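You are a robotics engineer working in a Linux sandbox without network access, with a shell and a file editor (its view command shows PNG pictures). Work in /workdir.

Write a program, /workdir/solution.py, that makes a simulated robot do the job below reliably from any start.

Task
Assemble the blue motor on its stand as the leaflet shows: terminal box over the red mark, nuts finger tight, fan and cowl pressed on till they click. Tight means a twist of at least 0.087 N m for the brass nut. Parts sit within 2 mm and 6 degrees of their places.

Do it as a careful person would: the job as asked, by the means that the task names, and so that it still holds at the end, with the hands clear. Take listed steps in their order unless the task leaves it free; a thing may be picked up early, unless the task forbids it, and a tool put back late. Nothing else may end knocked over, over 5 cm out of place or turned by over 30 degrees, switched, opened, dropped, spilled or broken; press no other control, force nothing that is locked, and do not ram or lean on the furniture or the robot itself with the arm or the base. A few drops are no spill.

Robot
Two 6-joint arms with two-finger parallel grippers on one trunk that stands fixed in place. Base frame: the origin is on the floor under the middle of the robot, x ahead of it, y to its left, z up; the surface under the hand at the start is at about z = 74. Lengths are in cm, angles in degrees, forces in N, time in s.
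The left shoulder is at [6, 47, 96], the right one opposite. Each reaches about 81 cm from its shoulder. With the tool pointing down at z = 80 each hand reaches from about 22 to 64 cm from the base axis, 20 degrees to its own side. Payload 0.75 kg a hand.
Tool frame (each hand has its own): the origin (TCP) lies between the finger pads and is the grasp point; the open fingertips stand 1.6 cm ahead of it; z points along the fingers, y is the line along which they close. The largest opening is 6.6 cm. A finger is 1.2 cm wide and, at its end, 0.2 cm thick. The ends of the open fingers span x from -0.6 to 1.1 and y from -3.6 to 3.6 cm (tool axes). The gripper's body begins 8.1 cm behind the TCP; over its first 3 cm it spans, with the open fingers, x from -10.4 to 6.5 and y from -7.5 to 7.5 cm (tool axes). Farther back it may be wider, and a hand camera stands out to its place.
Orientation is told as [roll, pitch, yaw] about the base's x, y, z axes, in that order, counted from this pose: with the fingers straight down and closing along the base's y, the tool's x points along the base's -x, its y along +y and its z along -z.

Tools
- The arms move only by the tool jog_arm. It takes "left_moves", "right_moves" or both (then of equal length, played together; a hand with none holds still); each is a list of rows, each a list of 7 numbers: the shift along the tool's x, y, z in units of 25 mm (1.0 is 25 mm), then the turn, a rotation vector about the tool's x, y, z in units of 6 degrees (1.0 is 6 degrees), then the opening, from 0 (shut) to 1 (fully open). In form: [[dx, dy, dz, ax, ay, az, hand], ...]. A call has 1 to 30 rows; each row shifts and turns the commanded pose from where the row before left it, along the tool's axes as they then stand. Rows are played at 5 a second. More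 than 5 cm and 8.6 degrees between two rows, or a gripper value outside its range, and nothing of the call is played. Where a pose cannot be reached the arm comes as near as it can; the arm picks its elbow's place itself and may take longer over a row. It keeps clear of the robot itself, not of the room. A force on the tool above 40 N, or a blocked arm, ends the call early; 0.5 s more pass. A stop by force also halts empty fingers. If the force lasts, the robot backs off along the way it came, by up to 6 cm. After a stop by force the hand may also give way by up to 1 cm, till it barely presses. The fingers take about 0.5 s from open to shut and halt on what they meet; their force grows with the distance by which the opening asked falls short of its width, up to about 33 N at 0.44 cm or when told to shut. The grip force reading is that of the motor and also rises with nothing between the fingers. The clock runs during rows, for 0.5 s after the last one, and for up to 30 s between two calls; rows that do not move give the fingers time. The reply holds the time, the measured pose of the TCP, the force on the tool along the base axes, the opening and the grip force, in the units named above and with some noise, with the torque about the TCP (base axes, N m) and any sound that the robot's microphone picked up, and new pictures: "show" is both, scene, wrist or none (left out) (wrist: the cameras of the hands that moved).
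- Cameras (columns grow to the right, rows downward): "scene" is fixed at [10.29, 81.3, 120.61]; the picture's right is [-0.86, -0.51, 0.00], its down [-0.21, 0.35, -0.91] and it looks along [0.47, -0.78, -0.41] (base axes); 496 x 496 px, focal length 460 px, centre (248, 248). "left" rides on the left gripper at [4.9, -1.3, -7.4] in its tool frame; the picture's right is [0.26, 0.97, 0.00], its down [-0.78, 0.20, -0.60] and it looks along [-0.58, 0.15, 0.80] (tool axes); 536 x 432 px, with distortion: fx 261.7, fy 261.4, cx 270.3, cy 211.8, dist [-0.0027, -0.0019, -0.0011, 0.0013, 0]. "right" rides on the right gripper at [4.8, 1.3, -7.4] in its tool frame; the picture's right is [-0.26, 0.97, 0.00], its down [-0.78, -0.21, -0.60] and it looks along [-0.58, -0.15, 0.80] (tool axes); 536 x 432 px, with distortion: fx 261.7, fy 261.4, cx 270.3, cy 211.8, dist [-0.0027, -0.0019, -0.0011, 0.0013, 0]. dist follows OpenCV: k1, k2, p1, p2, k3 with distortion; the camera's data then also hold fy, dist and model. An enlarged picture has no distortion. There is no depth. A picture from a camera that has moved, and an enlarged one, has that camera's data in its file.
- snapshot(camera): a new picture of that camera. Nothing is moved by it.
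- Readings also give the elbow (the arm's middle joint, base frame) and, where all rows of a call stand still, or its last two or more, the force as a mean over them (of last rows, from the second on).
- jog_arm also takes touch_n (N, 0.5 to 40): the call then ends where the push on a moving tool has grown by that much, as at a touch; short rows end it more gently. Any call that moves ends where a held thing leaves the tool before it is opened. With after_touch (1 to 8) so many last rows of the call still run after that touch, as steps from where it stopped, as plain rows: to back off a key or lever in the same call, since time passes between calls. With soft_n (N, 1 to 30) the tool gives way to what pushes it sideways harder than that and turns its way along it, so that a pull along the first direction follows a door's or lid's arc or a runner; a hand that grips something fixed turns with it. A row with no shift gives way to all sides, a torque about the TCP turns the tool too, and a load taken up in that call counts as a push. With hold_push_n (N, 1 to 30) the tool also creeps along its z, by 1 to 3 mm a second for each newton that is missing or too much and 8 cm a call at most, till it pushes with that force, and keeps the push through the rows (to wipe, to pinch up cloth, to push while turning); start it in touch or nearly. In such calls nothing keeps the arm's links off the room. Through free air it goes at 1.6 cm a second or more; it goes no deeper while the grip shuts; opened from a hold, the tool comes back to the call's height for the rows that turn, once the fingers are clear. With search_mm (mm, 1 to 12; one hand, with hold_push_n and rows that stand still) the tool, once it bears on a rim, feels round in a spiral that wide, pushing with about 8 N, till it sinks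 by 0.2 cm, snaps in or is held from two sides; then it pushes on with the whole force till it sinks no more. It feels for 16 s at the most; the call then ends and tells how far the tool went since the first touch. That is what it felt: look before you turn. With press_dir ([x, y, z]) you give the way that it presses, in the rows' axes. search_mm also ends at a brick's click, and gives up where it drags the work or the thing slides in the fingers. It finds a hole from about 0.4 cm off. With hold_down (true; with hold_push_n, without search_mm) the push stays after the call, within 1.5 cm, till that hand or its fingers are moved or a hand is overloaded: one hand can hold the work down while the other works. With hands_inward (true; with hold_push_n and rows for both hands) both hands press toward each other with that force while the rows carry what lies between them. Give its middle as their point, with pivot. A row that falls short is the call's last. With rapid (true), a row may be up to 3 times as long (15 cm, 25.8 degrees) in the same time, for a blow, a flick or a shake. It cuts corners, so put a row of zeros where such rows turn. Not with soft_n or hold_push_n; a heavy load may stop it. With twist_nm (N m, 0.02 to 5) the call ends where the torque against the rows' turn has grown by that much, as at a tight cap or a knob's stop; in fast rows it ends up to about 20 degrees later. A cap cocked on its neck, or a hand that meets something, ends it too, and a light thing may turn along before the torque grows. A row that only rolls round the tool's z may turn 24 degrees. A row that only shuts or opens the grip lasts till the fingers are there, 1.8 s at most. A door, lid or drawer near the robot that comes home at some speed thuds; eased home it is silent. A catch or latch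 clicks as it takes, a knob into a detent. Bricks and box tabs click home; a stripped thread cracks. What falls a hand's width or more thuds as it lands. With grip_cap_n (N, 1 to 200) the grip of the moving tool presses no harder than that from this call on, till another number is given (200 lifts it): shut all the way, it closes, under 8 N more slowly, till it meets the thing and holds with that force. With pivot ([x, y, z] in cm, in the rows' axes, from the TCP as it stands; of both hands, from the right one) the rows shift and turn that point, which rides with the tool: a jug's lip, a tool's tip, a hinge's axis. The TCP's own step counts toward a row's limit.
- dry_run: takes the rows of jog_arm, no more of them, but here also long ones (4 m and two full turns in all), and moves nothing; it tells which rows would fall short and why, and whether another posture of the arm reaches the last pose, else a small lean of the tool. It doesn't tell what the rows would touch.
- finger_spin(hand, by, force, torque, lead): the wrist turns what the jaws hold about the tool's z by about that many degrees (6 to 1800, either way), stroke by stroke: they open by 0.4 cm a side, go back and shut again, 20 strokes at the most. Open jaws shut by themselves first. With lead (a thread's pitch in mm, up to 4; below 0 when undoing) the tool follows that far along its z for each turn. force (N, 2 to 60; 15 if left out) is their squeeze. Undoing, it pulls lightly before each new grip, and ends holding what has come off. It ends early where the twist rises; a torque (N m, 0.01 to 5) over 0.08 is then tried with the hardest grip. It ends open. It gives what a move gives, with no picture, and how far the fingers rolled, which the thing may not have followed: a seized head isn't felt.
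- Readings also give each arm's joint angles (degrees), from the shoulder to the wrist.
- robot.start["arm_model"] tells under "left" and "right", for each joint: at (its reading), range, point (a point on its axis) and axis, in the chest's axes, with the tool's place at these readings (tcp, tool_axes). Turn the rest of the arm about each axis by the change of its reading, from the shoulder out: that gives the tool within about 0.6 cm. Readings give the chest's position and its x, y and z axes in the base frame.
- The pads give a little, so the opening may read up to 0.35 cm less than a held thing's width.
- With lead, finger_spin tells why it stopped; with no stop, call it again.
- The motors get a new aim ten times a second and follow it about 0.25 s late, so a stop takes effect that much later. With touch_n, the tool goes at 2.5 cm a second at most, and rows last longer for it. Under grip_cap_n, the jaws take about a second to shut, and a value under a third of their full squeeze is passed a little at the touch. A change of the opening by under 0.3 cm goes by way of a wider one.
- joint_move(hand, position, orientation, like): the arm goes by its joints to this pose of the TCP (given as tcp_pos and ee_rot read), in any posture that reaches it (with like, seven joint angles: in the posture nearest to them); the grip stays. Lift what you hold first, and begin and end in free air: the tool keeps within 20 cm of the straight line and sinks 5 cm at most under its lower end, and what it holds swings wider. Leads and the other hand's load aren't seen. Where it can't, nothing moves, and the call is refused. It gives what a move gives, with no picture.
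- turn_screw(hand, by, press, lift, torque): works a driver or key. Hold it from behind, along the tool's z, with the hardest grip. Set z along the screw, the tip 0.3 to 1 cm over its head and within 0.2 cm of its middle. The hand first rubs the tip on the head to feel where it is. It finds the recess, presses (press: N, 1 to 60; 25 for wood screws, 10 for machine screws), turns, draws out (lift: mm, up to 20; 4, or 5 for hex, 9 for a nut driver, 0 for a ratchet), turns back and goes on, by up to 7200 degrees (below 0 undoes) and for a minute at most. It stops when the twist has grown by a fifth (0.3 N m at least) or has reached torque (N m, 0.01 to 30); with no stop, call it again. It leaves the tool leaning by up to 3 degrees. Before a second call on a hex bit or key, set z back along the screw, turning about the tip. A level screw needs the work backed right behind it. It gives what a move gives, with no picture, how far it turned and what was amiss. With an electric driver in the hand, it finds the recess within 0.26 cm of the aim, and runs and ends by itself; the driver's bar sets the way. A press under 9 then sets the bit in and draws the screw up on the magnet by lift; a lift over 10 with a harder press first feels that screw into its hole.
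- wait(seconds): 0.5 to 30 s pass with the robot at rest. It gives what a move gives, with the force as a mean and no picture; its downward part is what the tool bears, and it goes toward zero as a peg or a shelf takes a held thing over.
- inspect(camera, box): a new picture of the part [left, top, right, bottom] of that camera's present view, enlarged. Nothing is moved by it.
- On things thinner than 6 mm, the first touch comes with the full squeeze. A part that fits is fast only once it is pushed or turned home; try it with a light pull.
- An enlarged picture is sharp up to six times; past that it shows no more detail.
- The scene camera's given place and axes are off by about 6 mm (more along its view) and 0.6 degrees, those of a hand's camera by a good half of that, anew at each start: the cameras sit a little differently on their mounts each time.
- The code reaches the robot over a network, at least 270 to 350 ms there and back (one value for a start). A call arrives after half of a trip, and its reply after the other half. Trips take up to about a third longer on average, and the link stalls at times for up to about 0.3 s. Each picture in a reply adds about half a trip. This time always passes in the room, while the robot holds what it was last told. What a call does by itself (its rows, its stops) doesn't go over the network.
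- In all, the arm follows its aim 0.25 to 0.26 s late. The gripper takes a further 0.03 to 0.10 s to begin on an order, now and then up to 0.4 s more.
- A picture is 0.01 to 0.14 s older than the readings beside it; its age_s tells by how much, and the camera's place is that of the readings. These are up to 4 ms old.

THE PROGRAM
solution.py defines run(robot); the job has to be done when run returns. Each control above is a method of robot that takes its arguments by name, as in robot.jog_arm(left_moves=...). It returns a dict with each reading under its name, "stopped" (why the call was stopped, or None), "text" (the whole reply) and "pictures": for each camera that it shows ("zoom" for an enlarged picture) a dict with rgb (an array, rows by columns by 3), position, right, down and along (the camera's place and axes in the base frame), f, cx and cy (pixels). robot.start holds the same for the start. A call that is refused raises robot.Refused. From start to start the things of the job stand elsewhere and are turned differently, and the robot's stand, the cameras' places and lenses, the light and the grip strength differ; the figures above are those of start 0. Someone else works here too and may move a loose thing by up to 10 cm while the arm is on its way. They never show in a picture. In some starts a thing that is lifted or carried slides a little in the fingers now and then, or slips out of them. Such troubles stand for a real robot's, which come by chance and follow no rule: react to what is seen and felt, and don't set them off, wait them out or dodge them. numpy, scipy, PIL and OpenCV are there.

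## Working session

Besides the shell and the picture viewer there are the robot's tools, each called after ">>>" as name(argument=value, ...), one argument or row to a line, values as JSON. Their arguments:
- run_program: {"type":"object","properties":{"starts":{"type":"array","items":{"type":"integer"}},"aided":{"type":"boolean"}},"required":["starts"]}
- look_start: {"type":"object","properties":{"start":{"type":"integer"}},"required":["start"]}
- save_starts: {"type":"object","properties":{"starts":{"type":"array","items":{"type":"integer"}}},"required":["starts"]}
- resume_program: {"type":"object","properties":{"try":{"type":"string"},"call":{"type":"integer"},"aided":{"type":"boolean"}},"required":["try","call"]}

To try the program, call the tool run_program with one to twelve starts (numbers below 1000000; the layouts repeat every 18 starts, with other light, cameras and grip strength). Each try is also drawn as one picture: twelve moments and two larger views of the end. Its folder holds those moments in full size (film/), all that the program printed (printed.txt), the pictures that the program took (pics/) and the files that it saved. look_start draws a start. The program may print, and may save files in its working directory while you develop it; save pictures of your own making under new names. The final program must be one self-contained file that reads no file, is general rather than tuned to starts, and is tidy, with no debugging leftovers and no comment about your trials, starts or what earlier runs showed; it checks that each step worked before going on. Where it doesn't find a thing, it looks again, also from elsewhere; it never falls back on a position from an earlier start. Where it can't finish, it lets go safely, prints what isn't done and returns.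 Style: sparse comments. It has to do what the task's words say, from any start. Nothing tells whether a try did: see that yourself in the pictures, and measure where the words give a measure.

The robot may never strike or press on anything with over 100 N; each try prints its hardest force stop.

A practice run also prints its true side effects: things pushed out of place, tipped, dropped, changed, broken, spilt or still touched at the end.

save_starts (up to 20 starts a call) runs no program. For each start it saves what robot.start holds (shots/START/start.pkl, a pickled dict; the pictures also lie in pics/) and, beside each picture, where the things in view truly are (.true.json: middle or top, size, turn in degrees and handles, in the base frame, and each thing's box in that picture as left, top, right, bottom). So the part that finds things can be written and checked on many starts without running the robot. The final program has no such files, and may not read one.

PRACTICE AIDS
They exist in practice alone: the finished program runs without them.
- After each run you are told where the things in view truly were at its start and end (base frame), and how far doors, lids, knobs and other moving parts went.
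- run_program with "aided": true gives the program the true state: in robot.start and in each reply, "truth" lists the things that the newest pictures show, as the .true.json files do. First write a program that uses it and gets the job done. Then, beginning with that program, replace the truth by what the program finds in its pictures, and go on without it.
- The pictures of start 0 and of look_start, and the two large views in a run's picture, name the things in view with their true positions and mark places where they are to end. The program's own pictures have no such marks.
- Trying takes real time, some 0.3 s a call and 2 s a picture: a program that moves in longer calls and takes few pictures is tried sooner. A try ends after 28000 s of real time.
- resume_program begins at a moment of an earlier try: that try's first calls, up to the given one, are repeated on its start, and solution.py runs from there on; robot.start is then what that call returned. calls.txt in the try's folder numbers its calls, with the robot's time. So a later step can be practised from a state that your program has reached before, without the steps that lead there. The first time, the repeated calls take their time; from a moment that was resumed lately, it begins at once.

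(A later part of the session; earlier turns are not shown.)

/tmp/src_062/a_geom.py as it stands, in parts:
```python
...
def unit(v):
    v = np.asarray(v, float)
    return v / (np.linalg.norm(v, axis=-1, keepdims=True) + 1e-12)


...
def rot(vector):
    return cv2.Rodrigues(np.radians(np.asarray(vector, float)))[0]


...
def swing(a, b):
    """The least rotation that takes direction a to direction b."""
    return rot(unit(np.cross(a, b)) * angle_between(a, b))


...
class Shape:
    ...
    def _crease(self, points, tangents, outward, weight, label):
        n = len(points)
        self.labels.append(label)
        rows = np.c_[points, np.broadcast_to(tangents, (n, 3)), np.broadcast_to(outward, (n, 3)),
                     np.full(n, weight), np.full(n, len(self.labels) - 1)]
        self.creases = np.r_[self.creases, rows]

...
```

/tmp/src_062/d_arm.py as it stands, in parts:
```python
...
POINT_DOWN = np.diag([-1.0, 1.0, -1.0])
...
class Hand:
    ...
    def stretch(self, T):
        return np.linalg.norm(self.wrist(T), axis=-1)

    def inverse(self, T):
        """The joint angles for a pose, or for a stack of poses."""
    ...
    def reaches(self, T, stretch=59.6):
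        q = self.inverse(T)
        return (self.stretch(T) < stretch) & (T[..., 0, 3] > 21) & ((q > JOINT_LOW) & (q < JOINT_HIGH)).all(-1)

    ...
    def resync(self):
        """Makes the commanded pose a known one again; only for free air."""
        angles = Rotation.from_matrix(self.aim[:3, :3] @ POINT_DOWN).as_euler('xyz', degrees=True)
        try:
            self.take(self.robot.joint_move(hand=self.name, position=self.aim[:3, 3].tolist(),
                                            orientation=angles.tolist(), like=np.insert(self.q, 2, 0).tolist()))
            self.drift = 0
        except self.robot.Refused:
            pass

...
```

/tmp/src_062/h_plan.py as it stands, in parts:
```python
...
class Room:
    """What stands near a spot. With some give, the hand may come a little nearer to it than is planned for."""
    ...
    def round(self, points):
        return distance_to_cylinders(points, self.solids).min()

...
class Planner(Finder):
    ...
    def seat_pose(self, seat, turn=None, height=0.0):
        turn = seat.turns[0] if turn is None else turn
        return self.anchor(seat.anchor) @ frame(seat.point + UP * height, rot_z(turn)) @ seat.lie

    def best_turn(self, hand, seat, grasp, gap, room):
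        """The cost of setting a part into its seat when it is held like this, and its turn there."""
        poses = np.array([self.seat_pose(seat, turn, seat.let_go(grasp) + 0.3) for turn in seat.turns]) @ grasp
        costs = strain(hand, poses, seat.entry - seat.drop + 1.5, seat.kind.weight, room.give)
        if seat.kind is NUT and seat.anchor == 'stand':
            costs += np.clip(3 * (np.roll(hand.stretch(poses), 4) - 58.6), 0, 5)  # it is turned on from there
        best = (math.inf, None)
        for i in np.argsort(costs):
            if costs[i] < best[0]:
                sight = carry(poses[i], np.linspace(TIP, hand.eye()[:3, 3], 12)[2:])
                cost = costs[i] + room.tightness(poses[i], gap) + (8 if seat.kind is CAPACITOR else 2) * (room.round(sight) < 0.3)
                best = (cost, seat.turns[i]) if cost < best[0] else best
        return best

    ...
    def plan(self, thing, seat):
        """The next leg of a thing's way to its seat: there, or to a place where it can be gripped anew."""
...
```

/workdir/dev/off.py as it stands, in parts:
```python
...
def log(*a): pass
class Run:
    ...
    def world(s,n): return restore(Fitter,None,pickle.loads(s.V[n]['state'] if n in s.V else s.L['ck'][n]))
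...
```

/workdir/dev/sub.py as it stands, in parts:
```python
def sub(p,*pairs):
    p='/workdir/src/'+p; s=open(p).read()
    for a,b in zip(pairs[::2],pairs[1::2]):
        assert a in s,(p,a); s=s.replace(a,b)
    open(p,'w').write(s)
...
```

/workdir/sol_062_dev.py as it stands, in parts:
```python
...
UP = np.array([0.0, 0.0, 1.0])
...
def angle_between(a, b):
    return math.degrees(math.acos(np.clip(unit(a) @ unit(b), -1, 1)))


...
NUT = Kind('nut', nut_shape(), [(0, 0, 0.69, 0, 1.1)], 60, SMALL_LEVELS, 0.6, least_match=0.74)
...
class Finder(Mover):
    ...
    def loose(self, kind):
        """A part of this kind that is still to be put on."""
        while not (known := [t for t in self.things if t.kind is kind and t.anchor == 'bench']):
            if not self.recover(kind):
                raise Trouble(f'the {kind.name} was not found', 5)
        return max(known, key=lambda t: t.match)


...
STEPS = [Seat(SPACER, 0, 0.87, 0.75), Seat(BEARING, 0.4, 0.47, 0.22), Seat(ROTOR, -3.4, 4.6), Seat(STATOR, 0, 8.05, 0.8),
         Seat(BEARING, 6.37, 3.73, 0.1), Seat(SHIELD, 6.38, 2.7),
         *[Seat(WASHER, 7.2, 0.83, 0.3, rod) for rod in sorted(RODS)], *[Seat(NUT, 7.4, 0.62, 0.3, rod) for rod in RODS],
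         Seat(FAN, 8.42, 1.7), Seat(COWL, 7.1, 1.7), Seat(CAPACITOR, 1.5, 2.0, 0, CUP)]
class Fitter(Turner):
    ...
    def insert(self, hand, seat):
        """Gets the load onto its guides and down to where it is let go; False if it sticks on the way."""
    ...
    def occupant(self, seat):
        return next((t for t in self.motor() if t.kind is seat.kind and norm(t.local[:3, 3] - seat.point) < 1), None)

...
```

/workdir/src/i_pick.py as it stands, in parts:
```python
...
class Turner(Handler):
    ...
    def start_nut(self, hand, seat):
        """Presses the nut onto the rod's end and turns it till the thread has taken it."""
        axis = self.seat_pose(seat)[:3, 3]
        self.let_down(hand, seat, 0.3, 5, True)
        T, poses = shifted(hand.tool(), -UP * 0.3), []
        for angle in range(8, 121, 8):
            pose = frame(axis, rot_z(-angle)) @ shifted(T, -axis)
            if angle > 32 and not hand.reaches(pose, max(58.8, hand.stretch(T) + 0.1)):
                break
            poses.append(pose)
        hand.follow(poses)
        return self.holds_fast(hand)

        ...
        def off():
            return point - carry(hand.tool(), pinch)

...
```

```bash
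cd /workdir; python - <<'E'
exec(open('/workdir/dev/sub.py').read())
sub('h_plan.py',"""        if seat.kind is NUT and seat.anchor == 'stand':
            costs += np.clip(3 * (np.roll(hand.stretch(poses), 4) - 58.6), 0, 5)  # it is turned on from there
""","""        if seat.kind is NUT and seat.anchor == 'stand':  # it is turned on from there
            after_30, after_60 = (np.roll(hand.stretch(poses), steps) for steps in (2, 4))
            costs += np.maximum(5 * (after_30 - 58.9), 0) + np.clip(3 * (after_60 - 58.6), 0, 5)
""")
sub('i_pick.py',"if angle > 32 and not hand.reaches(pose, max(58.8, hand.stretch(T) + 0.1)):","if hand.stretch(pose) > 59.9 or (angle > 32 and not hand.reaches(pose, max(58.8, hand.stretch(T) + 0.1))):")
sub('d_arm.py',"""        \"\"\"Makes the commanded pose a known one again; only for free air.\"\"\"
        angles = Rotation.from_matrix(self.aim[:3, :3] @ POINT_DOWN).as_euler('xyz', degrees=True)
""","""        \"\"\"Makes the commanded pose and the posture known ones again; only for free air.\"\"\"
        angles = Rotation.from_matrix(self.aim[:3, :3] @ POINT_DOWN).as_euler('xyz', degrees=True)
        posture = np.insert(self.inverse(self.aim), 2, 0)
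""","like=np.insert(self.q, 2, 0).tolist()","like=posture.tolist()")
E
cat > /tmp/q.py <<'E'
exec(open('/workdir/dev/off.py').read())
import re
for name in ('062_start252','055_start198','057_start234','062_start244','062_start248'):
    R=Run(name); txt=open(R.d+'/log.txt').read()
    for n in map(int,re.findall(r'(\d+) === CK step 1[0-3]',txt)[:4]):
        w=R.world(n); seat=STEPS[w.done]
        if w.occupant(seat): continue
        t=w.loose(NUT); p=w.plan(t,seat); room=Room(w,w.seat_pose(seat)[:3,3],t,0.2)
        if p.seat is not seat: print(name,n,'relay'); continue
        c,turn=w.best_turn(p.hand,seat,p.grasp,p.grip.loose-.2,room)
        T=[w.seat_pose(seat,turn-a,0.3)@p.grasp for a in (0,16,32,48,64)]
        print(name,n,p.hand.name,round(p.cost,1),round(angle_between(p.grasp[:3,2],-UP)),[round(float(p.hand.stretch(x)),1) for x in T],p.hand.inverse(T[0]).round())
E
python /tmp/q.py; python dev/t91.py 62 | cut -c1-170 | head -60
```

```text
062_start252 622 left 8.4 30 [57.4, 56.4, 56.3, 57.1, 58.7] [ 45.  51.  49. -18.  55.  37.]
062_start252 823 left 10.0 35 [58.2, 56.6, 56.1, 56.7, 58.3] [ 38.  55.  44. -25.  56.  47.]
062_start252 1022 left 4.4 16 [57.1, 56.8, 56.9, 57.4, 58.4] [37. 48. 50. -7. 67. 24.]
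062_start252 1159 left 16.3 45 [57.2, 57.4, 58.8, 61.5, 65.0] [ 38.  54.  49. -11.  32.  15.]
055_start198 539 left 8.4 30 [57.3, 56.4, 56.3, 57.1, 58.7] [ 45.  51.  49. -18.  55.  37.]
055_start198 740 left 10.0 35 [58.2, 56.6, 56.1, 56.7, 58.3] [ 38.  55.  44. -25.  55.  47.]
055_start198 940 left 4.4 16 [57.1, 56.7, 56.9, 57.4, 58.3] [37. 48. 50. -7. 67. 24.]
055_start198 1074 left 16.3 45 [57.2, 57.3, 58.8, 61.5, 64.9] [ 38.  54.  50. -11.  32.  16.]
057_start234 675 left 8.4 30 [57.4, 56.4, 56.3, 57.1, 58.8] [ 45.  51.  49. -18.  55.  37.]
057_start234 874 left 10.0 35 [58.2, 56.7, 56.2, 56.7, 58.3] [ 38.  55.  43. -25.  56.  47.]
057_start234 884 left 9.8 35 [58.2, 56.7, 56.2, 56.7, 58.3] [ 38.  55.  43. -25.  56.  47.]
057_start234 1165 left 4.5 16 [57.1, 56.8, 56.9, 57.5, 58.4] [37. 48. 50. -6. 67. 24.]
062_start244 448 right 9.9 40 [40.0, 42.9, 46.3, 49.9, 53.5] [ 56.  20. 109. -56.  31.  86.]
062_start244 541 right 3.4 16 [56.3, 56.1, 56.4, 57.1, 58.2] [ 44.  46.  55.   5.  64. -17.]
062_start244 679 left 5.1 16 [57.7, 57.3, 57.2, 57.7, 58.5] [58. 50. 47. -8. 69. 29.]
062_start244 771 relay
062_start248 560 right 2.0 8 [49.3, 49.4, 49.7, 50.2, 50.8] [46. 30. 82. -0. 60.  1.]
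062_start248 639 right 3.7 16 [56.7, 56.5, 56.8, 57.5, 58.6] [ 45.  47.  52.   5.  65. -17.]
062_start248 798 left 5.5 16 [57.2, 56.8, 56.7, 57.1, 57.9] [58. 49. 49. -8. 68. 30.]
062_start248 882 relay
235 | l4@331 n6 z50 t0 79/54/13 | l20@370 n4 z44 t1 83/61/8 | l0@403 n4 z38 t1 82/72/7 | l8@442 n6 z46 t4 88/66/13 T
236 | l0@349 n4 z38 t0 86/69/8 | l12@382 n5 z16 t0 81/56/6 | l0@424 n6 z49 t3 71/47/3 | l0@461 n5 z28 t1 76/44/3
238 | l0@387 n4 z38 t1 85/67/9 | l0@421 n4 z33 t3 78/59/6 | l0@455 n4 z38 t4 72/46/8 | l0@490 n6 z33 t1 85/45/15 T T
240 | l0@359 n6 z41 t1 80/59/6 | l12@400 n5 z40 t1 83/49/10 | l0@437 n5 z48 t1 78/38/9 | l0@472 n4 z44 t1 85/67/15
242 | l0@330 n7 z46 t2 81/59/5 | l12@370 n4 z50 t0 80/55/12 | l0@409 n5 z48 t2 69/48/5 | l0@447 n6 z40 t0 79/42/11
244 | l25@308 n6 z51 t0 71/50/20 | r25@346 n4 z49 t1 86/54/18 | l12@385 n9 z47 t2 76/62/14 | l30@432 n7 z42 t1 84/50/27
245 | l0@355 n3 z49 t1 91/61/13 | l12@386 n8 z45 t1 78/64/10 | l0@432 n9 z35 t1 84/57/9 | l0@477 n3 z50 t0 75/52/18
246 T | l8@394 n4 z45 t1 94/60/13 | l20@427 n7 z20 t1 85/56/11 | l0@472 n3 z47 t0 90/74/7 | l4@524 n9 z31 t1 88/71/15 T
248 | r30@318 n16 z52 t3 71/38/25 T | r0@409 n11 z42 t1 89/57/13 | l12@461 n3 z35 t0 61/43/8 | l30@498 n6 z14 t34 T | r0@546 n6 z40 t1 80/59/6
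249 | l4@361 n4 z41 t1 85/64/4 | l20@397 n7 z48 t1 86/51/12 | l0@440 n6 z28 t1 81/54/4 | l4@477 n7 z24 t3 84/68/17
251 | l0@355 n3 z51 t1 83/65/11 | l12@390 n8 z44 t2 93/68/11 | l0@437 n7 z45 t11 87/66/8 | l0@476 n5 z44 t1 90/47/13
252 | l30@440 n14 z42 t2 85/44/12 | l40@494 n6 z49 t1 88/44/33 | l12@544 n11 z36 t2 88/68/11 | l25@596 n12 z51 t2 83/59/26 T T T T T T T T T T
```

```bash
cd /workdir; cat build.py; cat src/a_geom.py src/b_parts.py
```

```text
"""build.py [final] | [exp.py] [run call]"""
import sys,glob,pickle,zlib,base64,re
src=''.join(open(f).read() for f in sorted(glob.glob('/workdir/src/*.py')))
a=sys.argv[1:]
if a==['final']:
    src=''.join(l for l in src.splitlines(True) if not re.match(r'\s*(log|checkpoint|keep)\(',l))
else:
    src+=open('/workdir/dev/hooks.py').read()
    if a and a[0].endswith('.py'): src+='\n'+open(a.pop(0)).read()
    elif a: src+='\ndef experiment(robot, w):\n    try: w.finish()\n    finally: w.leave()\n'
    if a:
        d=glob.glob('/workdir/runs/%03d_*%s'%(int(a[0].split('s')[0]),'start'+a[0].split('s')[1] if 's' in a[0] else ''))[0]
        src+='\n_STATE = %r\n'%base64.b64encode(zlib.compress(pickle.load(open(d+'/log.pkl','rb'))['ck'][int(a[1])])).decode()
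        src+='_D["n"] = %d\n'%int(a[-1])
compile(src,'solution.py','exec'); open('/workdir/solution.py','w').write(src); print(len(src.splitlines()),'lines')
"""Assembles the induction motor on its stand. Lengths are in cm, angles in degrees."""
import heapq
import math
import re
from collections import namedtuple
from contextlib import suppress
from functools import partial
from itertools import product

import cv2
import numpy as np
from scipy.linalg import block_diag
from scipy.spatial import ConvexHull
from scipy.spatial.transform import Rotation

BENCH = 74.0
UP = np.array([0.0, 0.0, 1.0])


# ---------------------------------------------------------------- frames

def norm(v):
    return float(np.linalg.norm(v))


def unit(v):
    v = np.asarray(v, float)
    return v / (np.linalg.norm(v, axis=-1, keepdims=True) + 1e-12)


def wrap(angle, period=360.0):
    return (angle + period / 2) % period - period / 2


def heading(v):
    return math.degrees(math.atan2(v[1], v[0]))


def angle_between(a, b):
    return math.degrees(math.acos(np.clip(unit(a) @ unit(b), -1, 1)))


def rot(vector):
    return cv2.Rodrigues(np.radians(np.asarray(vector, float)))[0]


def rotvec(R):
    v = np.array([R[2, 1] - R[1, 2], R[0, 2] - R[2, 0], R[1, 0] - R[0, 1]]) / 2
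    cos = (np.trace(R[:3, :3]) - 1) / 2
    if cos < -0.99:
        return np.degrees(Rotation.from_matrix(R[:3, :3]).as_rotvec())
    return unit(v) * math.degrees(math.atan2(norm(v), cos))


def rot_y(a):
    c, s = math.cos(math.radians(a)), math.sin(math.radians(a))
    return np.array([[c, 0, s], [0, 1, 0], [-s, 0, c]])


def rot_z(a):
    c, s = math.cos(math.radians(a)), math.sin(math.radians(a))
    return np.array([[c, -s, 0], [s, c, 0], [0, 0, 1]])


def swing(a, b):
    """The least rotation that takes direction a to direction b."""
    return rot(unit(np.cross(a, b)) * angle_between(a, b))


def frame(p=(0, 0, 0), R=None):
    T = np.eye(4)
    T[:3, 3] = p
    if R is not None:
        T[:3, :3] = R
    return T


def inv(T):
    return frame(-T[:3, :3].T @ T[:3, 3], T[:3, :3].T)


def carry(T, points):
    return np.asarray(points, float) @ T[:3, :3].T + T[:3, 3]


def shifted(T, d):
    return frame(d) @ T


def nudged(T, d):
    """T shifted by d[:3] and turned by d[3:] about its own origin, along the outer axes."""
    return frame(T[:3, 3] + d[:3], rot(d[3:]) @ T[:3, :3])


def gap_to(A, B):
    """The nudge that takes A to B."""
    return np.r_[B[:3, 3] - A[:3, 3], rotvec(B[:3, :3] @ A[:3, :3].T)]


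# ---------------------------------------------------------------- shapes

def ring(radius, z, n):
    a = (np.arange(n) + 0.5) * 2 * np.pi / n
    return np.c_[radius * np.cos(a), radius * np.sin(a), np.full(n, z)]


class Shape:
    """Turned solids and convex prisms along the local z axis, with their edges."""

    def __init__(self, spacing):
        self.spacing = spacing
        self.creases = np.zeros((0, 11))
        self.flanks = np.zeros((0, 7))
        self.skins = np.zeros((0, 6))
        self.hulls = []
        self.labels = []
        self.spots = {}

    def _crease(self, points, tangents, outward, weight, label):
        n = len(points)
        self.labels.append(label)
        rows = np.c_[points, np.broadcast_to(tangents, (n, 3)), np.broadcast_to(outward, (n, 3)),
                     np.full(n, weight), np.full(n, len(self.labels) - 1)]
        self.creases = np.r_[self.creases, rows]

    def turned(self, profile, at=(0, 0), weight=1.0):
        """The profile runs up the outside and down the inside: (radius, z[, edge weight])."""
        pts = np.array([p[:2] for p in profile], float)
        along = unit(np.diff(pts, axis=0))
        normals = np.c_[along[:, 1], -along[:, 0]]
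        for i, (r, z) in enumerate(pts):
            w = weight * (profile[i][2] if len(profile[i]) > 2 else 1)
            if r > 0 and w > 0:
                a = np.linspace(0, 2 * np.pi, max(14, int(2 * np.pi * r / self.spacing)), endpoint=False)
                out = np.c_[np.cos(a), np.sin(a), 0 * a]
                nr, nz = unit(normals[max(i - 1, 0)] + normals[min(i, len(normals) - 1)])
                self._crease(out * r + [*at, z], np.cross(UP, out), out * nr + UP * nz, w, ('ring', r, z))
        for (r0, z0), (r1, z1) in zip(pts, pts[1:]):
            self.skins = np.r_[self.skins, [[*at, r0, z0, r1, z1]]]
            n = int((z1 - z0) / self.spacing)
            if n > 0 and weight > 0:
                self.labels.append(('flank', r0, z0))
                rows = [[*at, r0 + (r1 - r0) * t, z0 + (z1 - z0) * t, (r1 - r0) / (z1 - z0), weight,
                         len(self.labels) - 1] for t in (np.arange(n) + 0.5) / n]
                self.flanks = np.r_[self.flanks, rows]
        return self

    def line(self, a, b, outward=UP, weight=1.0):
        a, b = np.array(a, float), np.array(b, float)
        n = max(2, int(norm(b - a) / self.spacing))
        t = (np.arange(n)[:, None] + 0.8) / (n + 0.6)
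        side = unit(np.array(outward) * [1, 1, 0])
        self._crease(a + (b - a) * t, unit(b - a), unit(outward), weight,
                     ('line', round(a @ side, 3), (a[2] + b[2]) / 2))
        return self

    def prism(self, corners, z0, z1, weights=(1, 1, 1)):
        """Corners run anticlockwise; the weights are those of the bottom, upright and top edges."""
        c = np.c_[np.array(corners, float), np.zeros(len(corners))]
        after = np.roll(c, -1, axis=0)
        out = unit(np.cross(after - c, UP))
        self.hulls.append(np.r_[np.c_[out, (out * c).sum(1)], [[0, 0, 1, z1], [0, 0, -1, -z0]]])
        for i, (a, b) in enumerate(zip(c, after)):
            edges = ((a + UP * z0, b + UP * z0, out[i] - 0.01 * UP), (a + UP * z0, a + UP * z1, out[i] + out[i - 1]),
                     (a + UP * z1, b + UP * z1, out[i] + UP))
            for edge, w in zip(edges, weights):
                if w > 0:
                    self.line(*edge, w)
        return self

    def box(self, x0, x1, y0, y1, z0, z1, weights=(1, 1, 1)):
        return self.prism([(x0, y0), (x1, y0), (x1, y1), (x0, y1)], z0, z1, weights)

    def hull(self, points):
        self.hulls.append(ConvexHull(points).equations * [1, 1, 1, -1])
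        return self

    def paint(self, colour, radius, z, at=(0, 0)):
        """A ring of points at which the surface has this colour."""
        self.spots[colour] = np.r_[self.spots.get(colour, np.zeros((0, 3))), ring(radius, z, 8) + [*at, 0]]
        return self

    def outline(self, eye):
        """Edge samples that the eye sees, as rows: point, tangent, outward direction, weight, edge number."""
        rows = [self.creases]
        f = self.flanks
        towards = eye[:2] - f[:, :2]
        cos = (f[:, 2] + f[:, 4] * (eye[2] - f[:, 3])) / (np.linalg.norm(towards, axis=1) + 1e-9)
        keep = np.abs(cos) < 0.9
        f, towards, cos = f[keep], towards[keep], cos[keep]
        for side in (-1, 1):
            a = np.arctan2(towards[:, 1], towards[:, 0]) + side * np.arccos(cos)
            out = np.c_[np.cos(a), np.sin(a), 0 * a]
            rows.append(np.c_[f[:, [0, 1, 3]] + out * f[:, 2:3], unit(out * f[:, 4:5] + UP), out, f[:, 5:7]])
        rows = np.concatenate(rows)
        return rows[~self.hides(rows[:, :3] + 0.02 * rows[:, 6:9] + 0.003 * UP, eye)]

    def hides(self, points, eye):
        """Which points have this shape between them and the eye."""
        d = eye - points
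        d[np.abs(d) < 1e-7] = 1e-7
        x, y, r0, z0, r1, z1 = self.skins.T
        px, py, pz = points[:, 0:1] - x, points[:, 1:2] - y, points[:, 2:3] - z0
        dx, dy, dz = d[:, 0:1], d[:, 1:2], d[:, 2:3]
        flat = np.abs(z1 - z0) < 1e-6
        t = -pz / dz
        r = np.hypot(px + t * dx, py + t * dy)
        hit = flat & (t > 0) & (t < 1) & ((r - r0) * (r - r1) < 0)
        slope = (r1 - r0) / np.where(flat, 1, z1 - z0)
        radius, rate = r0 + slope * pz, slope * dz
        a = dx * dx + dy * dy - rate * rate + 1e-12
        b = px * dx + py * dy - radius * rate
        square = b * b - a * (px * px + py * py - radius * radius)
        root = np.sqrt(np.maximum(square, 0))
        for t in ((-b - root) / a, (-b + root) / a):
            z = pz + t * dz
            hit |= (square > 0) & (t > 0) & (t < 1) & (z * (z - z1 + z0) < 0)
        hidden = hit.any(1)
        for planes in self.hulls:
            rate = d @ planes[:, :3].T + 1e-12
            t = (planes[:, 3] - points @ planes[:, :3].T) / rate
            hidden |= np.where(rate < 0, t, 0).max(1, initial=0) < np.where(rate > 0, t, 1).min(1, initial=1)
        return hidden


# ---------------------------------------------------------------- the parts

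DECK = BENCH + 4.1
TRAY_TOP = BENCH + 1.0
RIM = 0.87
RODS = [(3.677 * x, 3.677 * y) for x, y in ((1, 1), (-1, -1), (1, -1), (-1, 1))]
CUP = (0, 5.85)
END_FOR_END = frame(UP * 13.03, rot_y(180))


def stand_shape():
    """Origin in the middle of the base plate's top; x points to the red mark."""
    s = Shape(0.3).box(-7, 7, -7, 7, -4.1, -0.7, (0.2, 0.3, 0.5))
    s.box(-5.52, 5.52, -5.52, 5.52, -0.7, -0.22, (0, 0, 0.3))
    s.box(-4.7, 4.7, -4.7, 4.7, -0.3, -0.02, (0, 0, 1)).box(3.9, 4.72, -1.4, 1.4, 0, 0.02, (0, 0, 1))
    s.turned([(3.6, 0), (3.6, 0.22), (3.52, 0.3, 0), (3.35, 0.3), (3.35, 0)], weight=0.5)
    s.turned([(1.71, 0), (1.71, 0.86), (1.42, 0.87, 0), (1.35, 0.81), (1.33, 0, 0), (0.6, 0), (0, 0)])
    for x, y in RODS:
        s.turned([(0.273, 0), (0.273, 7.95, 0), (0.2, 8.025), (0, 8.025)], (x, y))
        s.turned([(0.36, -0.7, 0), (0.36, -0.63), (0, -0.63)], (6.2 * np.sign(x), 6.2 * np.sign(y)))
    return s.paint('red', 0.1, 0.06, (4.3, 0.7)).paint('red', 0.1, 0.06, (4.3, -0.7)).paint('grey', 2.6, 0.05)


def rod_ends_shape():
    s = Shape(0.04)
    for at in RODS:
        s.turned([(0.273, 7.2, 0), (0.273, 7.95, 0.3), (0.2, 8.025, 0.5), (0, 8.025)], at, 1.5)
    return s


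def stator_shape():
    """x points to the terminal box, y to the capacitor's cup."""
    s = Shape(0.25).turned([(4.0, 0, 0.3), (4.0, 6.6), (3.64, 6.57), (3.64, 4.6, 0), (3.46, 4.6, 0), (3.46, 5.53, 0.3),
                            (3.16, 5.84, 0.5), (2.52, 5.84, 0.5), (2.22, 5.53, 0.5), (2.2, 4.7, 0), (2.1, 4.7, 0),
                            (2.1, 1.0, 0)])
    for at in RODS:
        for z in (0, 5.7):
            s.turned([(0.74, z, 0.5), (0.74, z + 0.89), (0.43, z + 0.9, 0.5), (0.365, z + 0.83), (0.36, z, 0)], at, 1.5)
    s.turned([(1.5, 1.2, 0), (1.5, 3.48), (1.31, 3.46), (1.31, 1.4, 0), (0, 1.4)], CUP)
    s.box(3.8, 6.1, -1.96, 1.96, 1.7, 5.35, (0, 0.2, 0.2))
    return s.paint('blue', 3.82, 6.65).paint('blue', 4.05, 6.1).paint('brown', 2.8, 5.9)


def shield_shape():
    s = Shape(0.25).turned([(3.6, 0, 0), (3.6, 0.22, 0), (4.24, 0.22, 0.5), (4.25, 0.775), (3.89, 0.84, 0.3),
                            (3.91, 1.11, 0.3), (3.64, 1.17, 0.6), (3.65, 0.8, 0.5), (1.82, 0.83), (1.75, 1.97),
                            (0.61, 1.98, 2), (0.57, 1.0, 0)])
    for at in RODS:
        s.turned([(0.745, 0.25, 0.5), (0.73, 0.785), (0.44, 0.82), (0.37, 0.74, 0.5), (0.37, 0.22, 0)], at, 1.5)
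    return s.paint('grey', 2.9, 0.87).paint('grey', 1.3, 2.05)


def cowl_shape():
    slots = [(r, 3.1, 0.4) for r in (3.43, 3.1, 2.79, 2.46, 2.14, 1.82)]
    s = Shape(0.25).turned([(4.2, 0.05), (4.2, 3.1), *slots, (1.49, 3.1), (1.49, 4.1), (0, 4.1)])
    return s.paint('blue', 3.8, 3.15).paint('blue', 0.9, 4.15)


def fan_shape():
    s = Shape(0.15).turned([(3.4, 0, 0.5), (3.4, 0.15), (0.9, 0.15, 0), (0.9, 2.07, 1.5), (0.48, 2.1), (0.41, 2.02),
                            (0.41, 0, 0)])
    return s.paint('grey', 2.6, 0.2).paint('grey', 0.7, 2.15)


def rotor_shape():
    s = Shape(0.15).turned([(0, 0), (0.5, 0), (0.5, 4.65), (1.65, 4.65), (2.0, 5.1), (2.0, 7.96), (1.7, 8.37, 0.5),
                            (0.7, 8.38), (0.7, 9.68), (0.5, 9.7, 0.5), (0.5, 11.68), (0.4, 11.72, 0.5), (0.4, 13.46),
                            (0, 13.5)])
    return s.paint('dim', 2.05, 7.2).paint('dim', 2.05, 6.0).paint('pale', 1.3, 8.45)


def capacitor_shape():
    s = Shape(0.15).turned([(0, 0), (1.25, 0), (1.25, 3.58), (1.25, 4.39), (1.25, 5.05), (1.05, 5.21), (0, 5.21)])
    return s.paint('dark', 0.6, 5.26).paint('dark', 1.3, 4.0).paint('pale', 1.3, 2.2)


def bearing_shape():
    s = Shape(0.1).turned([(0.5, 0, 0.5), (1.3, 0, 0.5), (1.3, 0.79), (1.08, 0.81, 1.5), (0.71, 0.81), (0.51, 0.78),
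                           (0.5, 0, 0)])
    return s.paint('red', 0.9, 0.85)


def spacer_shape():
    s = Shape(0.1).turned([(0.72, 0, 0), (1.25, 0), (1.25, 0.4), (0.8, 0.4), (0.72, 0, 0)])
    return s.paint('brass', 1.02, 0.44)


def washer_shape():
    s = Shape(0.08).turned([(0.68, 0.025, 0.3), (0.68, 0.175, 0.5), (0.655, 0.2), (0.345, 0.2), (0.32, 0.175, 0),
                            (0.32, 0.025, 0.4)])
    return s.paint('grey', 0.53, 0.24)


def lug_hole_shape():
    """What a washer hides."""
    return Shape(0.08).turned([(0.72, -0.1, 0), (0.72, -0.02, 0), (0.44, 0), (0.36, -0.09, 0)])


def nut_shape():
    """The flats face x."""
    corners = [rot_z(30 + 60 * i)[:2, 0] * 0.693 for i in range(6)]
    s = Shape(0.07).prism(corners, 0, 1.1, (0.7, 0.7, 1)).turned([(0.4, 1.1, 0), (0.315, 1.1, 1.5), (0, 1.1)])
    return s.paint('brass', 0.47, 1.14)


def block_shape():
    s = Shape(0.3).box(-3.45, 3.45, -3.45, 3.45, 0.2, 5.35, (0.5, 0.3, 0.5)).box(-4.4, 4.4, -4.4, 4.4, 0, 0.2, (0, 0, 1))
    s.turned([(1, 5.35, 0), (0.58, 5.35, 3), (0, 5.35)])
    return s.paint('dark', 0.2, 5.4).paint('brown', 2.0, 5.4)


def fingertip_shape(side):
    """One finger's end in the tool's frame, with the jaws shut."""
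    tip = np.array([(-0.17, -0.02, 1.58), (0.83, -0.02, 1.58), (0.83, 0.15, 1.58), (-0.17, 0.15, 1.58)]) * [1, side, 1]
    top = np.array([(-0.97, 0.2, -0.6), (1.25, 0.2, -0.6), (1.25, 1.15, -0.6), (-0.97, 1.15, -0.6)]) * [1, side, 1]
    s = Shape(0.1).hull(np.r_[tip, top])
    for i in range(4):
        s.line(tip[i], top[i], np.sign(tip[i] - tip.mean(0)))
        s.line(tip[i], tip[i - 1], unit(tip[i] + tip[i - 1] - 2 * tip.mean(0)) + UP)
    return s


ROD_ENDS = rod_ends_shape()
FINGERTIPS = {side: fingertip_shape(side) for side in (-1, 1)}
# Sections of a finger: z, x from, x to, y from, y to.
FINGER = np.array([(1.58, -0.17, 0.83, 0, 0.17), (-0.6, -0.97, 1.25, 0.2, 1.15), (-3.2, -1.9, 1.85, 0.4, 2.0),
                   (-4.0, -2.2, 2.6, 0.45, 2.15), (-5.6, -2.4, 2.6, 0.45, 2.15), (-7.3, -1.9, 1.9, 0.45, 2.3)])
FINGER_POINTS = np.array([(x0 + (x1 - x0) * t, y, z) for a, b in zip(FINGER, FINGER[1:])
                          for z, x0, x1, y0, y1 in np.linspace(a, b, int((a[0] - b[0]) / 0.5), endpoint=False)
                          for t in np.linspace(0, 1, int(2.5 + (x1 - x0) / 0.8)) for y in (y0, y1)])
# Boxes round the gripper's body and cameras: least and greatest x, y, z.
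BODY = np.array([[(-3.7, -7.6, -12), (3.7, 7.6, -7.3)], [(3.5, -2.3, -11), (6.6, 2.3, -6.2)],
                 [(-11.9, -2.5, -16), (-3, 2.5, -8.6)], [(-4, -4, -24), (4, 4, -12)]])
BODY_CORNERS = np.array([(box[i, 0], box[j, 1], box[k, 2]) for box in BODY for i, j, k in np.ndindex(2, 2, 2)])


class Kind:
    """A sort of part. Its bulk is a list of upright cylinders: x, y, radius, z from, z to.

    It may stand at any of its levels, the usual one first, or lie with its axis `lying` above one.
    """

    def __init__(self, name, shape, bulk, period=0, levels=(BENCH,), lying=0.0, weight=0.0, least_match=0.57):
        self.name, self.shape, self.period, self.levels, self.lying = name, shape, period, levels, lying
        self.bulk, self.weight, self.least_match = np.array(bulk, float), weight, least_match
        self.radius = float(max(np.hypot(x, y) + r for x, y, r, _, _ in bulk))
        self.height = float(self.bulk[:, 4].max())
        self.span = math.hypot(self.radius, self.height / 2)
        self.relay = 2.5 if self.span > 2 and name != 'rotor' else 12
        self.cloud = np.concatenate([ring(r, z, int(5 + 4 * r)) + [x, y, 0] for x, y, r, z0, z1 in bulk
                                     for z in np.linspace(z0, z1, int(2 + (z1 - z0) / 2))])


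SMALL_LEVELS = (TRAY_TOP, BENCH)
LEDGES = (DECK - 0.7, DECK - 0.25, DECK, DECK + 7.2)  # where a small part may come to lie on the stand and the motor
STAND = Kind('stand', stand_shape(), [(0, 0, 1.72, 0, RIM), (0, 0, 5.2, -4, 0), (0, 0, 7.3, -4, -0.7),
                                      *[(x, y, 0.28, 0, 8.05) for x, y in RODS],
                                      *[(1.25 * x, 1.25 * y, 3.2, -4, -0.7) for x, y in RODS]], 360, (DECK,))
STATOR = Kind('stator', stator_shape(), [(0, 0, 4.15, 0, 6.6), (*CUP, 1.5, 1.2, 3.5), (5.1, 1, 1.15, 1.7, 5.35),
                                         (5.1, -1, 1.15, 1.7, 5.35), *[(x, y, 0.75, 0, 6.6) for x, y in RODS]], 360,
              weight=0.8)
SHIELD = Kind('end shield', shield_shape(), [(0, 0, 4.2, 0, 0.8), (0, 0, 3.88, 0, 1.1), (0, 0, 1.8, 0, 2.1),
                                             *[(x, y, 0.72, 0.2, 0.8) for x, y in RODS]], 90, (BENCH + 0.13,))
COWL = Kind('cowl', cowl_shape(), [(0, 0, 4.2, 0, 3.1), (0, 0, 1.5, 3.1, 4.1)], least_match=0.68)
FAN = Kind('fan', fan_shape(), [(0, 0, 3.4, 0, 1.15), (0, 0, 0.9, 0, 2.1)], least_match=0.68)
ROTOR = Kind('rotor', rotor_shape(), [(0, 0, 0.5, 0, 13.5), (0, 0, 2.0, 4.7, 8.35)], 0, (BENCH, BENCH + 0.7), 2.0, 0.35)
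CAPACITOR = Kind('capacitor', capacitor_shape(), [(0, 0, 1.25, 0, 5.2)], lying=1.25, least_match=0.76)
BEARING = Kind('bearing', bearing_shape(), [(0, 0, 1.3, 0, 0.8)], 0, SMALL_LEVELS, 1.3, least_match=0.66)
SPACER = Kind('spacer ring', spacer_shape(), [(0, 0, 1.25, 0, 0.4)], 0, (TRAY_TOP + 0.7, *SMALL_LEVELS), 1.25,
              least_match=0.62)
WASHER = Kind('washer', washer_shape(), [(0, 0, 0.7, 0, 0.2)], 0, (TRAY_TOP + 0.9, *SMALL_LEVELS), 0.68, least_match=0.74)
NUT = Kind('nut', nut_shape(), [(0, 0, 0.69, 0, 1.1)], 60, SMALL_LEVELS, 0.6, least_match=0.74)
BLOCK = Kind('wooden block', block_shape(), [(0, 0, 5.8, 0, 0.2), *[(x / 2, y / 2, 2.3, 0, 5.35) for x, y in RODS]], 90,
             least_match=0.5)
NEEDED = {STATOR: 1, COWL: 1, SHIELD: 1, FAN: 1, ROTOR: 1, CAPACITOR: 1, BLOCK: 1, BEARING: 2, SPACER: 1, NUT: 4, WASHER: 4}


def spread(xy, z, tilt, turn):
    return np.diag(np.square([xy, xy, z, tilt, tilt, turn]))


class Thing:
    """A part and its pose, told relative to what carries it: 'bench', 'stand', 'left' or 'right'."""

    def __init__(self, kind, anchor, local, doubt=None, shape=None):
        self.kind, self.anchor, self.local, self.doubt = kind, anchor, local, doubt
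        self.shape = shape or kind.shape
        self.match = self.seen = self.tint = 0.0
        self.sight = UP

    def level(self):
        """The height of what a loose part rests on."""
        return self.local[2, 3] - self.kind.lying * norm(self.local[:2, 2])

    def leans(self):
        return self.kind.span < 2 and 0.05 < self.local[2, 2] < 0.995
```

```bash
cd /workdir; sed -n '60,65p;84,150p' src/c_vision.py; sed -n '215,340p' src/h_plan.py
```

```text
    def field(self, blur):
        """Edge directions as doubled angles, so that they can be blurred and summed."""
        blur = round(1.4 ** round(math.log(max(blur, 0.7), 1.4)), 1)
        if blur not in self.cache:
            xx, yy, xy = (self.gx ** 2).sum(2), (self.gy ** 2).sum(2), (self.gx * self.gy).sum(2)
        return self.cache[name]

    def edges_of(self, shape, M, blockers=()):
        """The outline that the picture should show of a shape at M in the camera's frame."""
        rows = shape.outline(inv(M)[:3, 3])
        local = carry(M, rows[:, :3])
        keep = self.shows(self.pixels(local))
        lifted = carry(M, rows[:, :3] + 0.03 * rows[:, 6:9] + 0.03 * UP)
        for other, N in blockers:
            keep[keep] = ~other.hides(carry(inv(N), lifted[keep]), inv(N)[:3, 3])
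        return rows[keep], rows[keep, 9].sum() / (rows[:, 9].sum() + 1e-9)

    def tint(self, shape, M, shifts=np.zeros((1, 3)), unseen=0.6):
        """How well the colours agree, for each shift of the shape."""
        worst, counted = np.ones(len(shifts)), np.zeros(len(shifts))
        eye = inv(M)[:3, 3]
        for name, spots in shape.spots.items():
            spots = spots[~(shape.hides(spots, eye) | shape.hides(spots, eye - 0.45 * norm(eye) * UP))]
            if len(spots):
                uv = self.pixels(carry(M, spots) + shifts[:, None]).astype(np.float32)
                shown = self.shows(uv)
                hits = cv2.remap(self.colour(name), uv, None, cv2.INTER_LINEAR) * shown
                worst = np.minimum(worst, (hits.sum(1) + 0.3) / (shown.sum(1) + 0.5))
                counted += shown.sum(1)
        return np.where(counted >= 4, worst, unseen)

    def likeness(self, rows, M, shifts, blur):
        """How well the edges agree, for each shift of the outline."""
        rows = rows[::len(rows) // 160 + 1]
        local = carry(M, rows[:, :3])
        nx, ny = self.normals(local, rows[:, 3:6] @ M[:3, :3].T).T
        pattern = np.c_[nx * nx - ny * ny, 2 * nx * ny] * rows[:, 9:10] / rows[:, 9].sum()
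        uv = self.pixels(local.astype(np.float32) + shifts[:, None].astype(np.float32)).astype(np.float32)
        return cv2.remap(self.field(blur), uv, None, cv2.INTER_LINEAR).reshape(len(shifts), -1) @ pattern.ravel()

    def candidates(self, shape, rests, centre, radius, step, count):
        """The likeliest poses of a shape that lies in one of the given ways near centre."""
        into = inv(self.pose)
        tile = min(2 * radius, 8.0)
        line = np.arange(-tile / 2 + step / 2, tile / 2, step)
        grid = np.array([(x, y, 0) for x in line for y in line])
        shifts = grid @ into[:3, :3].T
        n = math.ceil(2 * radius / tile)
        found = []
        for i, j in np.ndindex(n, n):
            middle = np.r_[centre[:2] + (np.array([i, j]) - (n - 1) / 2) * tile, 0]
            for rest in rests:
                M = into @ shifted(rest, middle)
                if M[2, 3] < 5 or (np.abs(self.pixels(M[:3, 3]) - self.size / 2) >
                                   self.size / 2 + (tile + 4) * self.f / M[2, 3]).any():
                    continue
                tint = self.tint(shape, M, shifts, 0)
                keep = np.flatnonzero(tint > 0.45)
                if len(keep):
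                    blur = max(0.7, 0.5 * step * self.f / M[2, 3])
                    score = self.likeness(shape.outline(inv(M)[:3, 3]), M, shifts[keep], blur) * tint[keep]
                    score *= math.hypot(1, blur / 2)
                    found += [(score[k], shifted(rest, middle + grid[keep[k]])) for k in np.argsort(-score)[:25]]
        best = []
        for _, T in sorted(found, key=lambda f: -f[0]):
            if all(norm(T[:3, 3] - B[:3, 3]) > 3 * step or np.trace(T[:3, :3].T @ B[:3, :3]) < 2 for B in best):
                best.append(T)
                if len(best) == count:
                    break
        return best
                    cost = relay + extra + first.cost
                    cost += self.direct(thing, self.seat_pose(stop), seat, best.cost - cost).cost
                    if cost < best.cost:
                        best = first._replace(cost=cost)
        if not best.hand:
            thing.match = 0  # others of its kind go first
            raise Trouble(f'the {kind.name} cannot be reached', 3)
        return best

    def aside(self, thing, path):
        """How a thing is taken out of the stator's path."""
        for stops in self.stops(thing, np.concatenate([upright_cylinders(STATOR, T) for T in path]) + [0, 0, 2.2, -2, 0]):
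            plans = [self.direct(thing, self.pose(thing), stop) for stop, _ in stops]
            if any(plan.hand for plan in plans):
                return min(plans, key=lambda plan: plan.cost)
        raise Trouble(f'there is no room for the {thing.kind.name}')

    def nearest_stop(self, hand):
        """A place at which the load can be set down as it is held."""
        lying = hand.load.kind is ROTOR and self.pose(hand.load)[2, 2] < 0.5
        for stop, _ in (pair for stops in self.stops(hand.load, lying=lying) for pair in stops):
            if self.best_turn(hand, stop, inv(hand.load.local), hand.gap, Room(self, stop.point, hand.load, 0.2))[0] < math.inf:
                return stop
        raise Trouble(f'there is no room for the {hand.load.kind.name}')

    def solids(self, things):
        return np.concatenate([upright_cylinders(t.kind, self.pose(t)) for t in things] + [np.zeros((0, 5))])

    def can_haul(self, hand, thing, grasp, pose, goal):
        """Whether a heavy thing gets from pose to goal, clear of all else, with what the shoulder can lift."""
        load = Thing(thing.kind, hand.name, inv(grasp))
        try:
            up, onward = route(hand, pose @ grasp, goal @ grasp, load)
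        except Trouble:
            return False
        poses = np.array(hand.spared([pose @ grasp] + up + onward, load))
        solids = self.solids([self.stand] + [t for t in self.things if t is not thing and t.kind.span > 2])
        clear = [distance_to_cylinders(carry(T @ load.local, thing.kind.cloud), solids).min() for T in poses[:len(up)]]
        lifts = hand.inverse(poses)[:, 1]
        return (min(clear) > min(1.5, clear[0] - 0.1) and hand.reaches(poses, longest_stretch(thing.kind.weight) + 0.6).all()
                and norm(poses[-1] - onward[-1]) < 0.01 and (hand.lifts(poses[-1], load) or lifts.min() < lifts[-1] - 1.5))

    def sliding_plan(self, thing, seat):
        """How the stator is slid along the bench to where one arm can lift it onto its seat.

        Returns the legs as (plan, poses) and the light things that lie in its way.
        """
        start, (low, _), stand = self.pose(thing), self.bench, self.pose(self.stand)[:3, 3]
        first = np.minimum(np.ceil((low + [5.5, 7] - start[:2, 3]) / 2), 0).astype(int)
        last = np.maximum((stand[:2] + [5, 14] - start[:2, 3]) // 2, 0).astype(int)
        size = (*(last - first + 1), 24)
        cells = np.array([nudged(start, np.r_[2 * (first + (i, j)), 0, 0, 0, 15 * k]) for i, j, k in np.ndindex(size)])
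        cells, home, reserve = cells.reshape(*size, 4, 4), (*map(int, -first), 0), np.ones(size)
        reserve[home] = 0

        def clearance(solids):
            return np.min([(np.linalg.norm((cells @ [x, y, 0, 1])[..., None, :2] - solids[:, :2], axis=-1) -
                            solids[:, 2] - radius).min(-1) for x, y, radius, _, _ in thing.kind.bulk], axis=0)

        light = {t: clearance(self.solids([t])) for t in self.things if t.kind in (SHIELD, COWL, CAPACITOR, FAN)}
        fixed = clearance(np.r_[self.solids([self.stand] + [t for t in self.things if t is not thing and t not in light]),
                                np.reshape(self.trays, (-1, 5))])
        toll = np.where(fixed < min(1, fixed[home]), math.inf, 0.1 + 0.1 * np.maximum(2.5 - fixed, 0))
        for clear in light.values():
            toll += 0.5 * (clear < min(1.2, clear[home])) + 0.05 * np.clip(2.5 - clear, 0, 2)
        tall = np.concatenate([carry(self.pose(t), t.kind.cloud) for t in self.motor()])
        tall = tall[tall[:, 2] > DECK + 3][::5]

        holds, there = [], Room(self, stand, thing)
        for hand, grip in ((hand, grip) for hand in self.hands.values() for grip in SLIDING_GRIPS):
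            for grasp in grip.grasps:
                tools = cells @ grasp
                cost = strain(hand, tools, 3, 0.3) + toll
                near = (cost < math.inf) & (np.linalg.norm(tools[..., :2, 3] - stand[:2], axis=-1) < 21)
                cost[near] += np.where(distance_to_body(tools[near], tall) < 1.5, math.inf, 0)
                lift, goal = np.full(size, math.inf), None
                if grip in GRIPS[STATOR]:
                    seating, turn = self.best_turn(hand, seat, grasp, grip.width + 0.2, there)
                    goal = self.seat_pose(seat, turn, seat.entry + 2.3)
                    seating += max(hand.moment(goal @ grasp, STATOR.weight) - STRENGTH - 15, 0) / 2
                    easy = hand.lifts(tools, Thing(STATOR, hand.name, inv(grasp)), 2 * reserve)
                    high = hand.inverse(tools)[..., 1] < hand.inverse(goal @ grasp)[1] - 2 - 1.5 * reserve
                    lift = np.where(easy | high, cost + grip.cost + seating + 0.7 * ~easy + np.maximum(4 - fixed, 0) / 4,
                                    math.inf)
                holds.append((Plan(grip.cost, hand, grip, grasp, seat), cost, lift, goal))

        moves = [(i, j, 0, math.hypot(i, j)) for i in (-1, 0, 1) for j in (-1, 0, 1) if i or j] + [(0, 0, 1, 1), (0, 0, -1, 1)]
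        queue, came = [(0.0, ('rest', 0, home), None)], {}
        while queue:
            spent, state, before = heapq.heappop(queue)
            if state in came:
                continue
            came[state] = before
            mode, n, cell = state
            if mode == 'lift':
                plan, _, _, goal = holds[n]
                if self.can_haul(plan.hand, thing, plan.grasp, cells[cell], goal):
                    break
                continue
            if mode == 'rest':
                ways = [(extra, (kind, m, cell)) for m, (plan, cost, lift, _) in enumerate(holds)
                        for extra, kind in ((2 + plan.cost + cost[cell] / 2, 'slide'), (lift[cell], 'lift'))]
            else:
                ways = [(0, ('rest', 0, cell))]
                for i, j, k, length in moves:
                    to = (cell[0] + i, cell[1] + j, (cell[2] + k) % 24)
                    if 0 <= to[0] < size[0] and 0 <= to[1] < size[1]:
                        ways.append((length * (toll[to] + 0.01 * holds[n][1][to]), ('slide', n, to)))
            for extra, after in ways:
                if extra < math.inf and after not in came:
                    heapq.heappush(queue, (spent + float(extra), after, state))
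        else:
            raise Trouble('the stator cannot be brought within reach', 3)
        legs, passed = [], []
        while state:
            mode, n, cell = state
            if mode != 'rest':
                passed.insert(0, cell)
            elif passed:
                legs, passed = [(plan, passed)] + legs, []
            plan, state = holds[n][0], came[state]
        in_way = [t for t, clear in light.items()
                  if any(clear[cell] < min(1.2, clear[home]) for _, passed in legs for cell in passed)]
        return [(plan, [cells[cell] for cell in passed]) for plan, passed in legs], in_way
```

```bash
cd /workdir; grep -n "labels\|, 10\]" dev/hooks.py; python - <<'E'
exec(open('/workdir/dev/sub.py').read())
sub('a_geom.py','''def swing(a, b):
    """The least rotation that takes direction a to direction b."""
    return rot(unit(np.cross(a, b)) * angle_between(a, b))


''','',
'np.zeros((0, 11))','np.zeros((0, 10))','self.flanks = np.zeros((0, 7))','self.flanks = np.zeros((0, 6))',
"        self.labels = []\n","",
'''outward, weight, label):
        n = len(points)
        self.labels.append(label)
        rows = np.c_[points, np.broadcast_to(tangents, (n, 3)), np.broadcast_to(outward, (n, 3)),
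                     np.full(n, weight), np.full(n, len(self.labels) - 1)]
''','''outward, weight):
        n = len(points)
        rows = np.c_[points, np.broadcast_to(tangents, (n, 3)), np.broadcast_to(outward, (n, 3)), np.full(n, weight)]
''',
", w, ('ring', r, z))",", w)",
'''                self.labels.append(('flank', r0, z0))
                rows = [[*at, r0 + (r1 - r0) * t, z0 + (z1 - z0) * t, (r1 - r0) / (z1 - z0), weight,
                         len(self.labels) - 1] for t in (np.arange(n) + 0.5) / n]
''','''                rows = [[*at, r0 + (r1 - r0) * t, z0 + (z1 - z0) * t, (r1 - r0) / (z1 - z0), weight]
                        for t in (np.arange(n) + 0.5) / n]
''',
'''        side = unit(np.array(outward) * [1, 1, 0])
        self._crease(a + (b - a) * t, unit(b - a), unit(outward), weight,
                     ('line', round(a @ side, 3), (a[2] + b[2]) / 2))
''','''        self._crease(a + (b - a) * t, unit(b - a), unit(outward), weight)
''',
"outward direction, weight, edge number.","outward direction, weight.","f[:, 5:7]]","f[:, 5]]")
E
cat > dev/lint.py <<'E'
import ast,re,collections
src=open('/workdir/solution.py').read(); t=ast.parse(src)
words=collections.Counter(re.findall(r'[A-Za-z_]\w*',src))
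for n in ast.walk(t):
    if isinstance(n,(ast.FunctionDef,ast.ClassDef)) and words[n.name]<2: print('unused def',n.name)
    if isinstance(n,ast.FunctionDef):
        st={x.id for x in ast.walk(n) if isinstance(x,ast.Name) and isinstance(x.ctx,ast.Store)}|{a.arg for a in n.args.args}
        ld={x.id for x in ast.walk(n) if isinstance(x,ast.Name) and isinstance(x.ctx,ast.Load)}
        if st-ld-{'_','self'}: print('unused var',n.name,st-ld-{'_','self'})
ld=collections.Counter(x.id for x in ast.walk(t) if isinstance(x,ast.Name) and isinstance(x.ctx,ast.Load))
for n in t.body:
    if isinstance(n,ast.Assign):
        for x in ast.walk(n.targets[0]):
            if isinstance(x,ast.Name) and not ld[x.id]: print('unused const',x.id)
    if isinstance(n,(ast.Import,ast.ImportFrom)):
        for a in n.names:
            if not ld[a.asname or a.name]: print('unused import',a.name)
    if isinstance(n,ast.FunctionDef) and not ld[n.name] and n.name!='run': print('unused fn',n.name)
S={x.attr for x in ast.walk(t) if isinstance(x,ast.Attribute) and isinstance(x.ctx,ast.Store)}
L={x.attr for x in ast.walk(t) if isinstance(x,ast.Attribute) and isinstance(x.ctx,ast.Load)}
print('attrs never read',S-L)
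for c in t.body:
    if isinstance(c,ast.ClassDef):
        for f in c.body:
            if isinstance(f,ast.FunctionDef) and f.name not in L and not f.name.startswith('__'): print('unused method',f.name)
long=[(i+1,len(l)) for i,l in enumerate(src.split('\n')) if len(l)>120]
print(len(long),'long; >125:',[x for x in long if x[1]>125])
E
python build.py final; python dev/lint.py; grep -n "#" solution.py | grep -v "# -----" | cut -c1-190
```

```text
2207 lines
unused def project
unused var bring {'cost'}
attrs never read set()
unused method project
35 long; >125: [(633, 126), (1199, 126), (1253, 127), (1528, 130), (1580, 132), (1618, 128), (1683, 127), (2154, 133)]
339:# Sections of a finger: z, x from, x to, y from, y to.
345:# Boxes round the gripper's body and cameras: least and greatest x, y, z.
369:LEDGES = (DECK - 0.7, DECK - 0.25, DECK, DECK + 7.2)  # where a small part may come to lie on the stand and the motor
567:DRAG = 2.5  # the upward force that the joints' friction shows while the tool sinks freely
568:STRENGTH = 120.0  # the moment, in kg cm, that a shoulder raises with ease
780:        # A tilt for which the shoulder has to rise would let the tool drop till the friction there gives.
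808:                off[3:] -= hinge * min(off[3:] @ hinge, 0.5)  # a tilt that needs the shoulder to rise is put up with
857:# Unknowns of an arm: joint offsets, camera mount, sag, and play that differs from pose to pose.
1521:        if seat.kind is NUT and seat.anchor == 'stand':  # it is turned on from there
1602:            thing.match = 0  # others of its kind go first
1921:                # A stroke may fall a little short of the next flats: the closing jaws turn the nut the rest of the way.
2026:        hand.shut()  # held gently it would tip over on the rod; held hard all the way it would creep out
2030:            aside = off[:2] - 0.19 * norm(sight) * sight  # seen from low down it seems further off than it is
2041:            # The ring swings in the fingers when it is pushed; let go right over its pocket, it finds its way.
2149:                self.release(hand, 'stand', frame(seat.point, rot_z(seat.turns[0])))  # it may be on its guides
2157:                if thing.kind.span < 2:  # it swings back level as it lands; if it is caught edgeways, it is let go aslant
```

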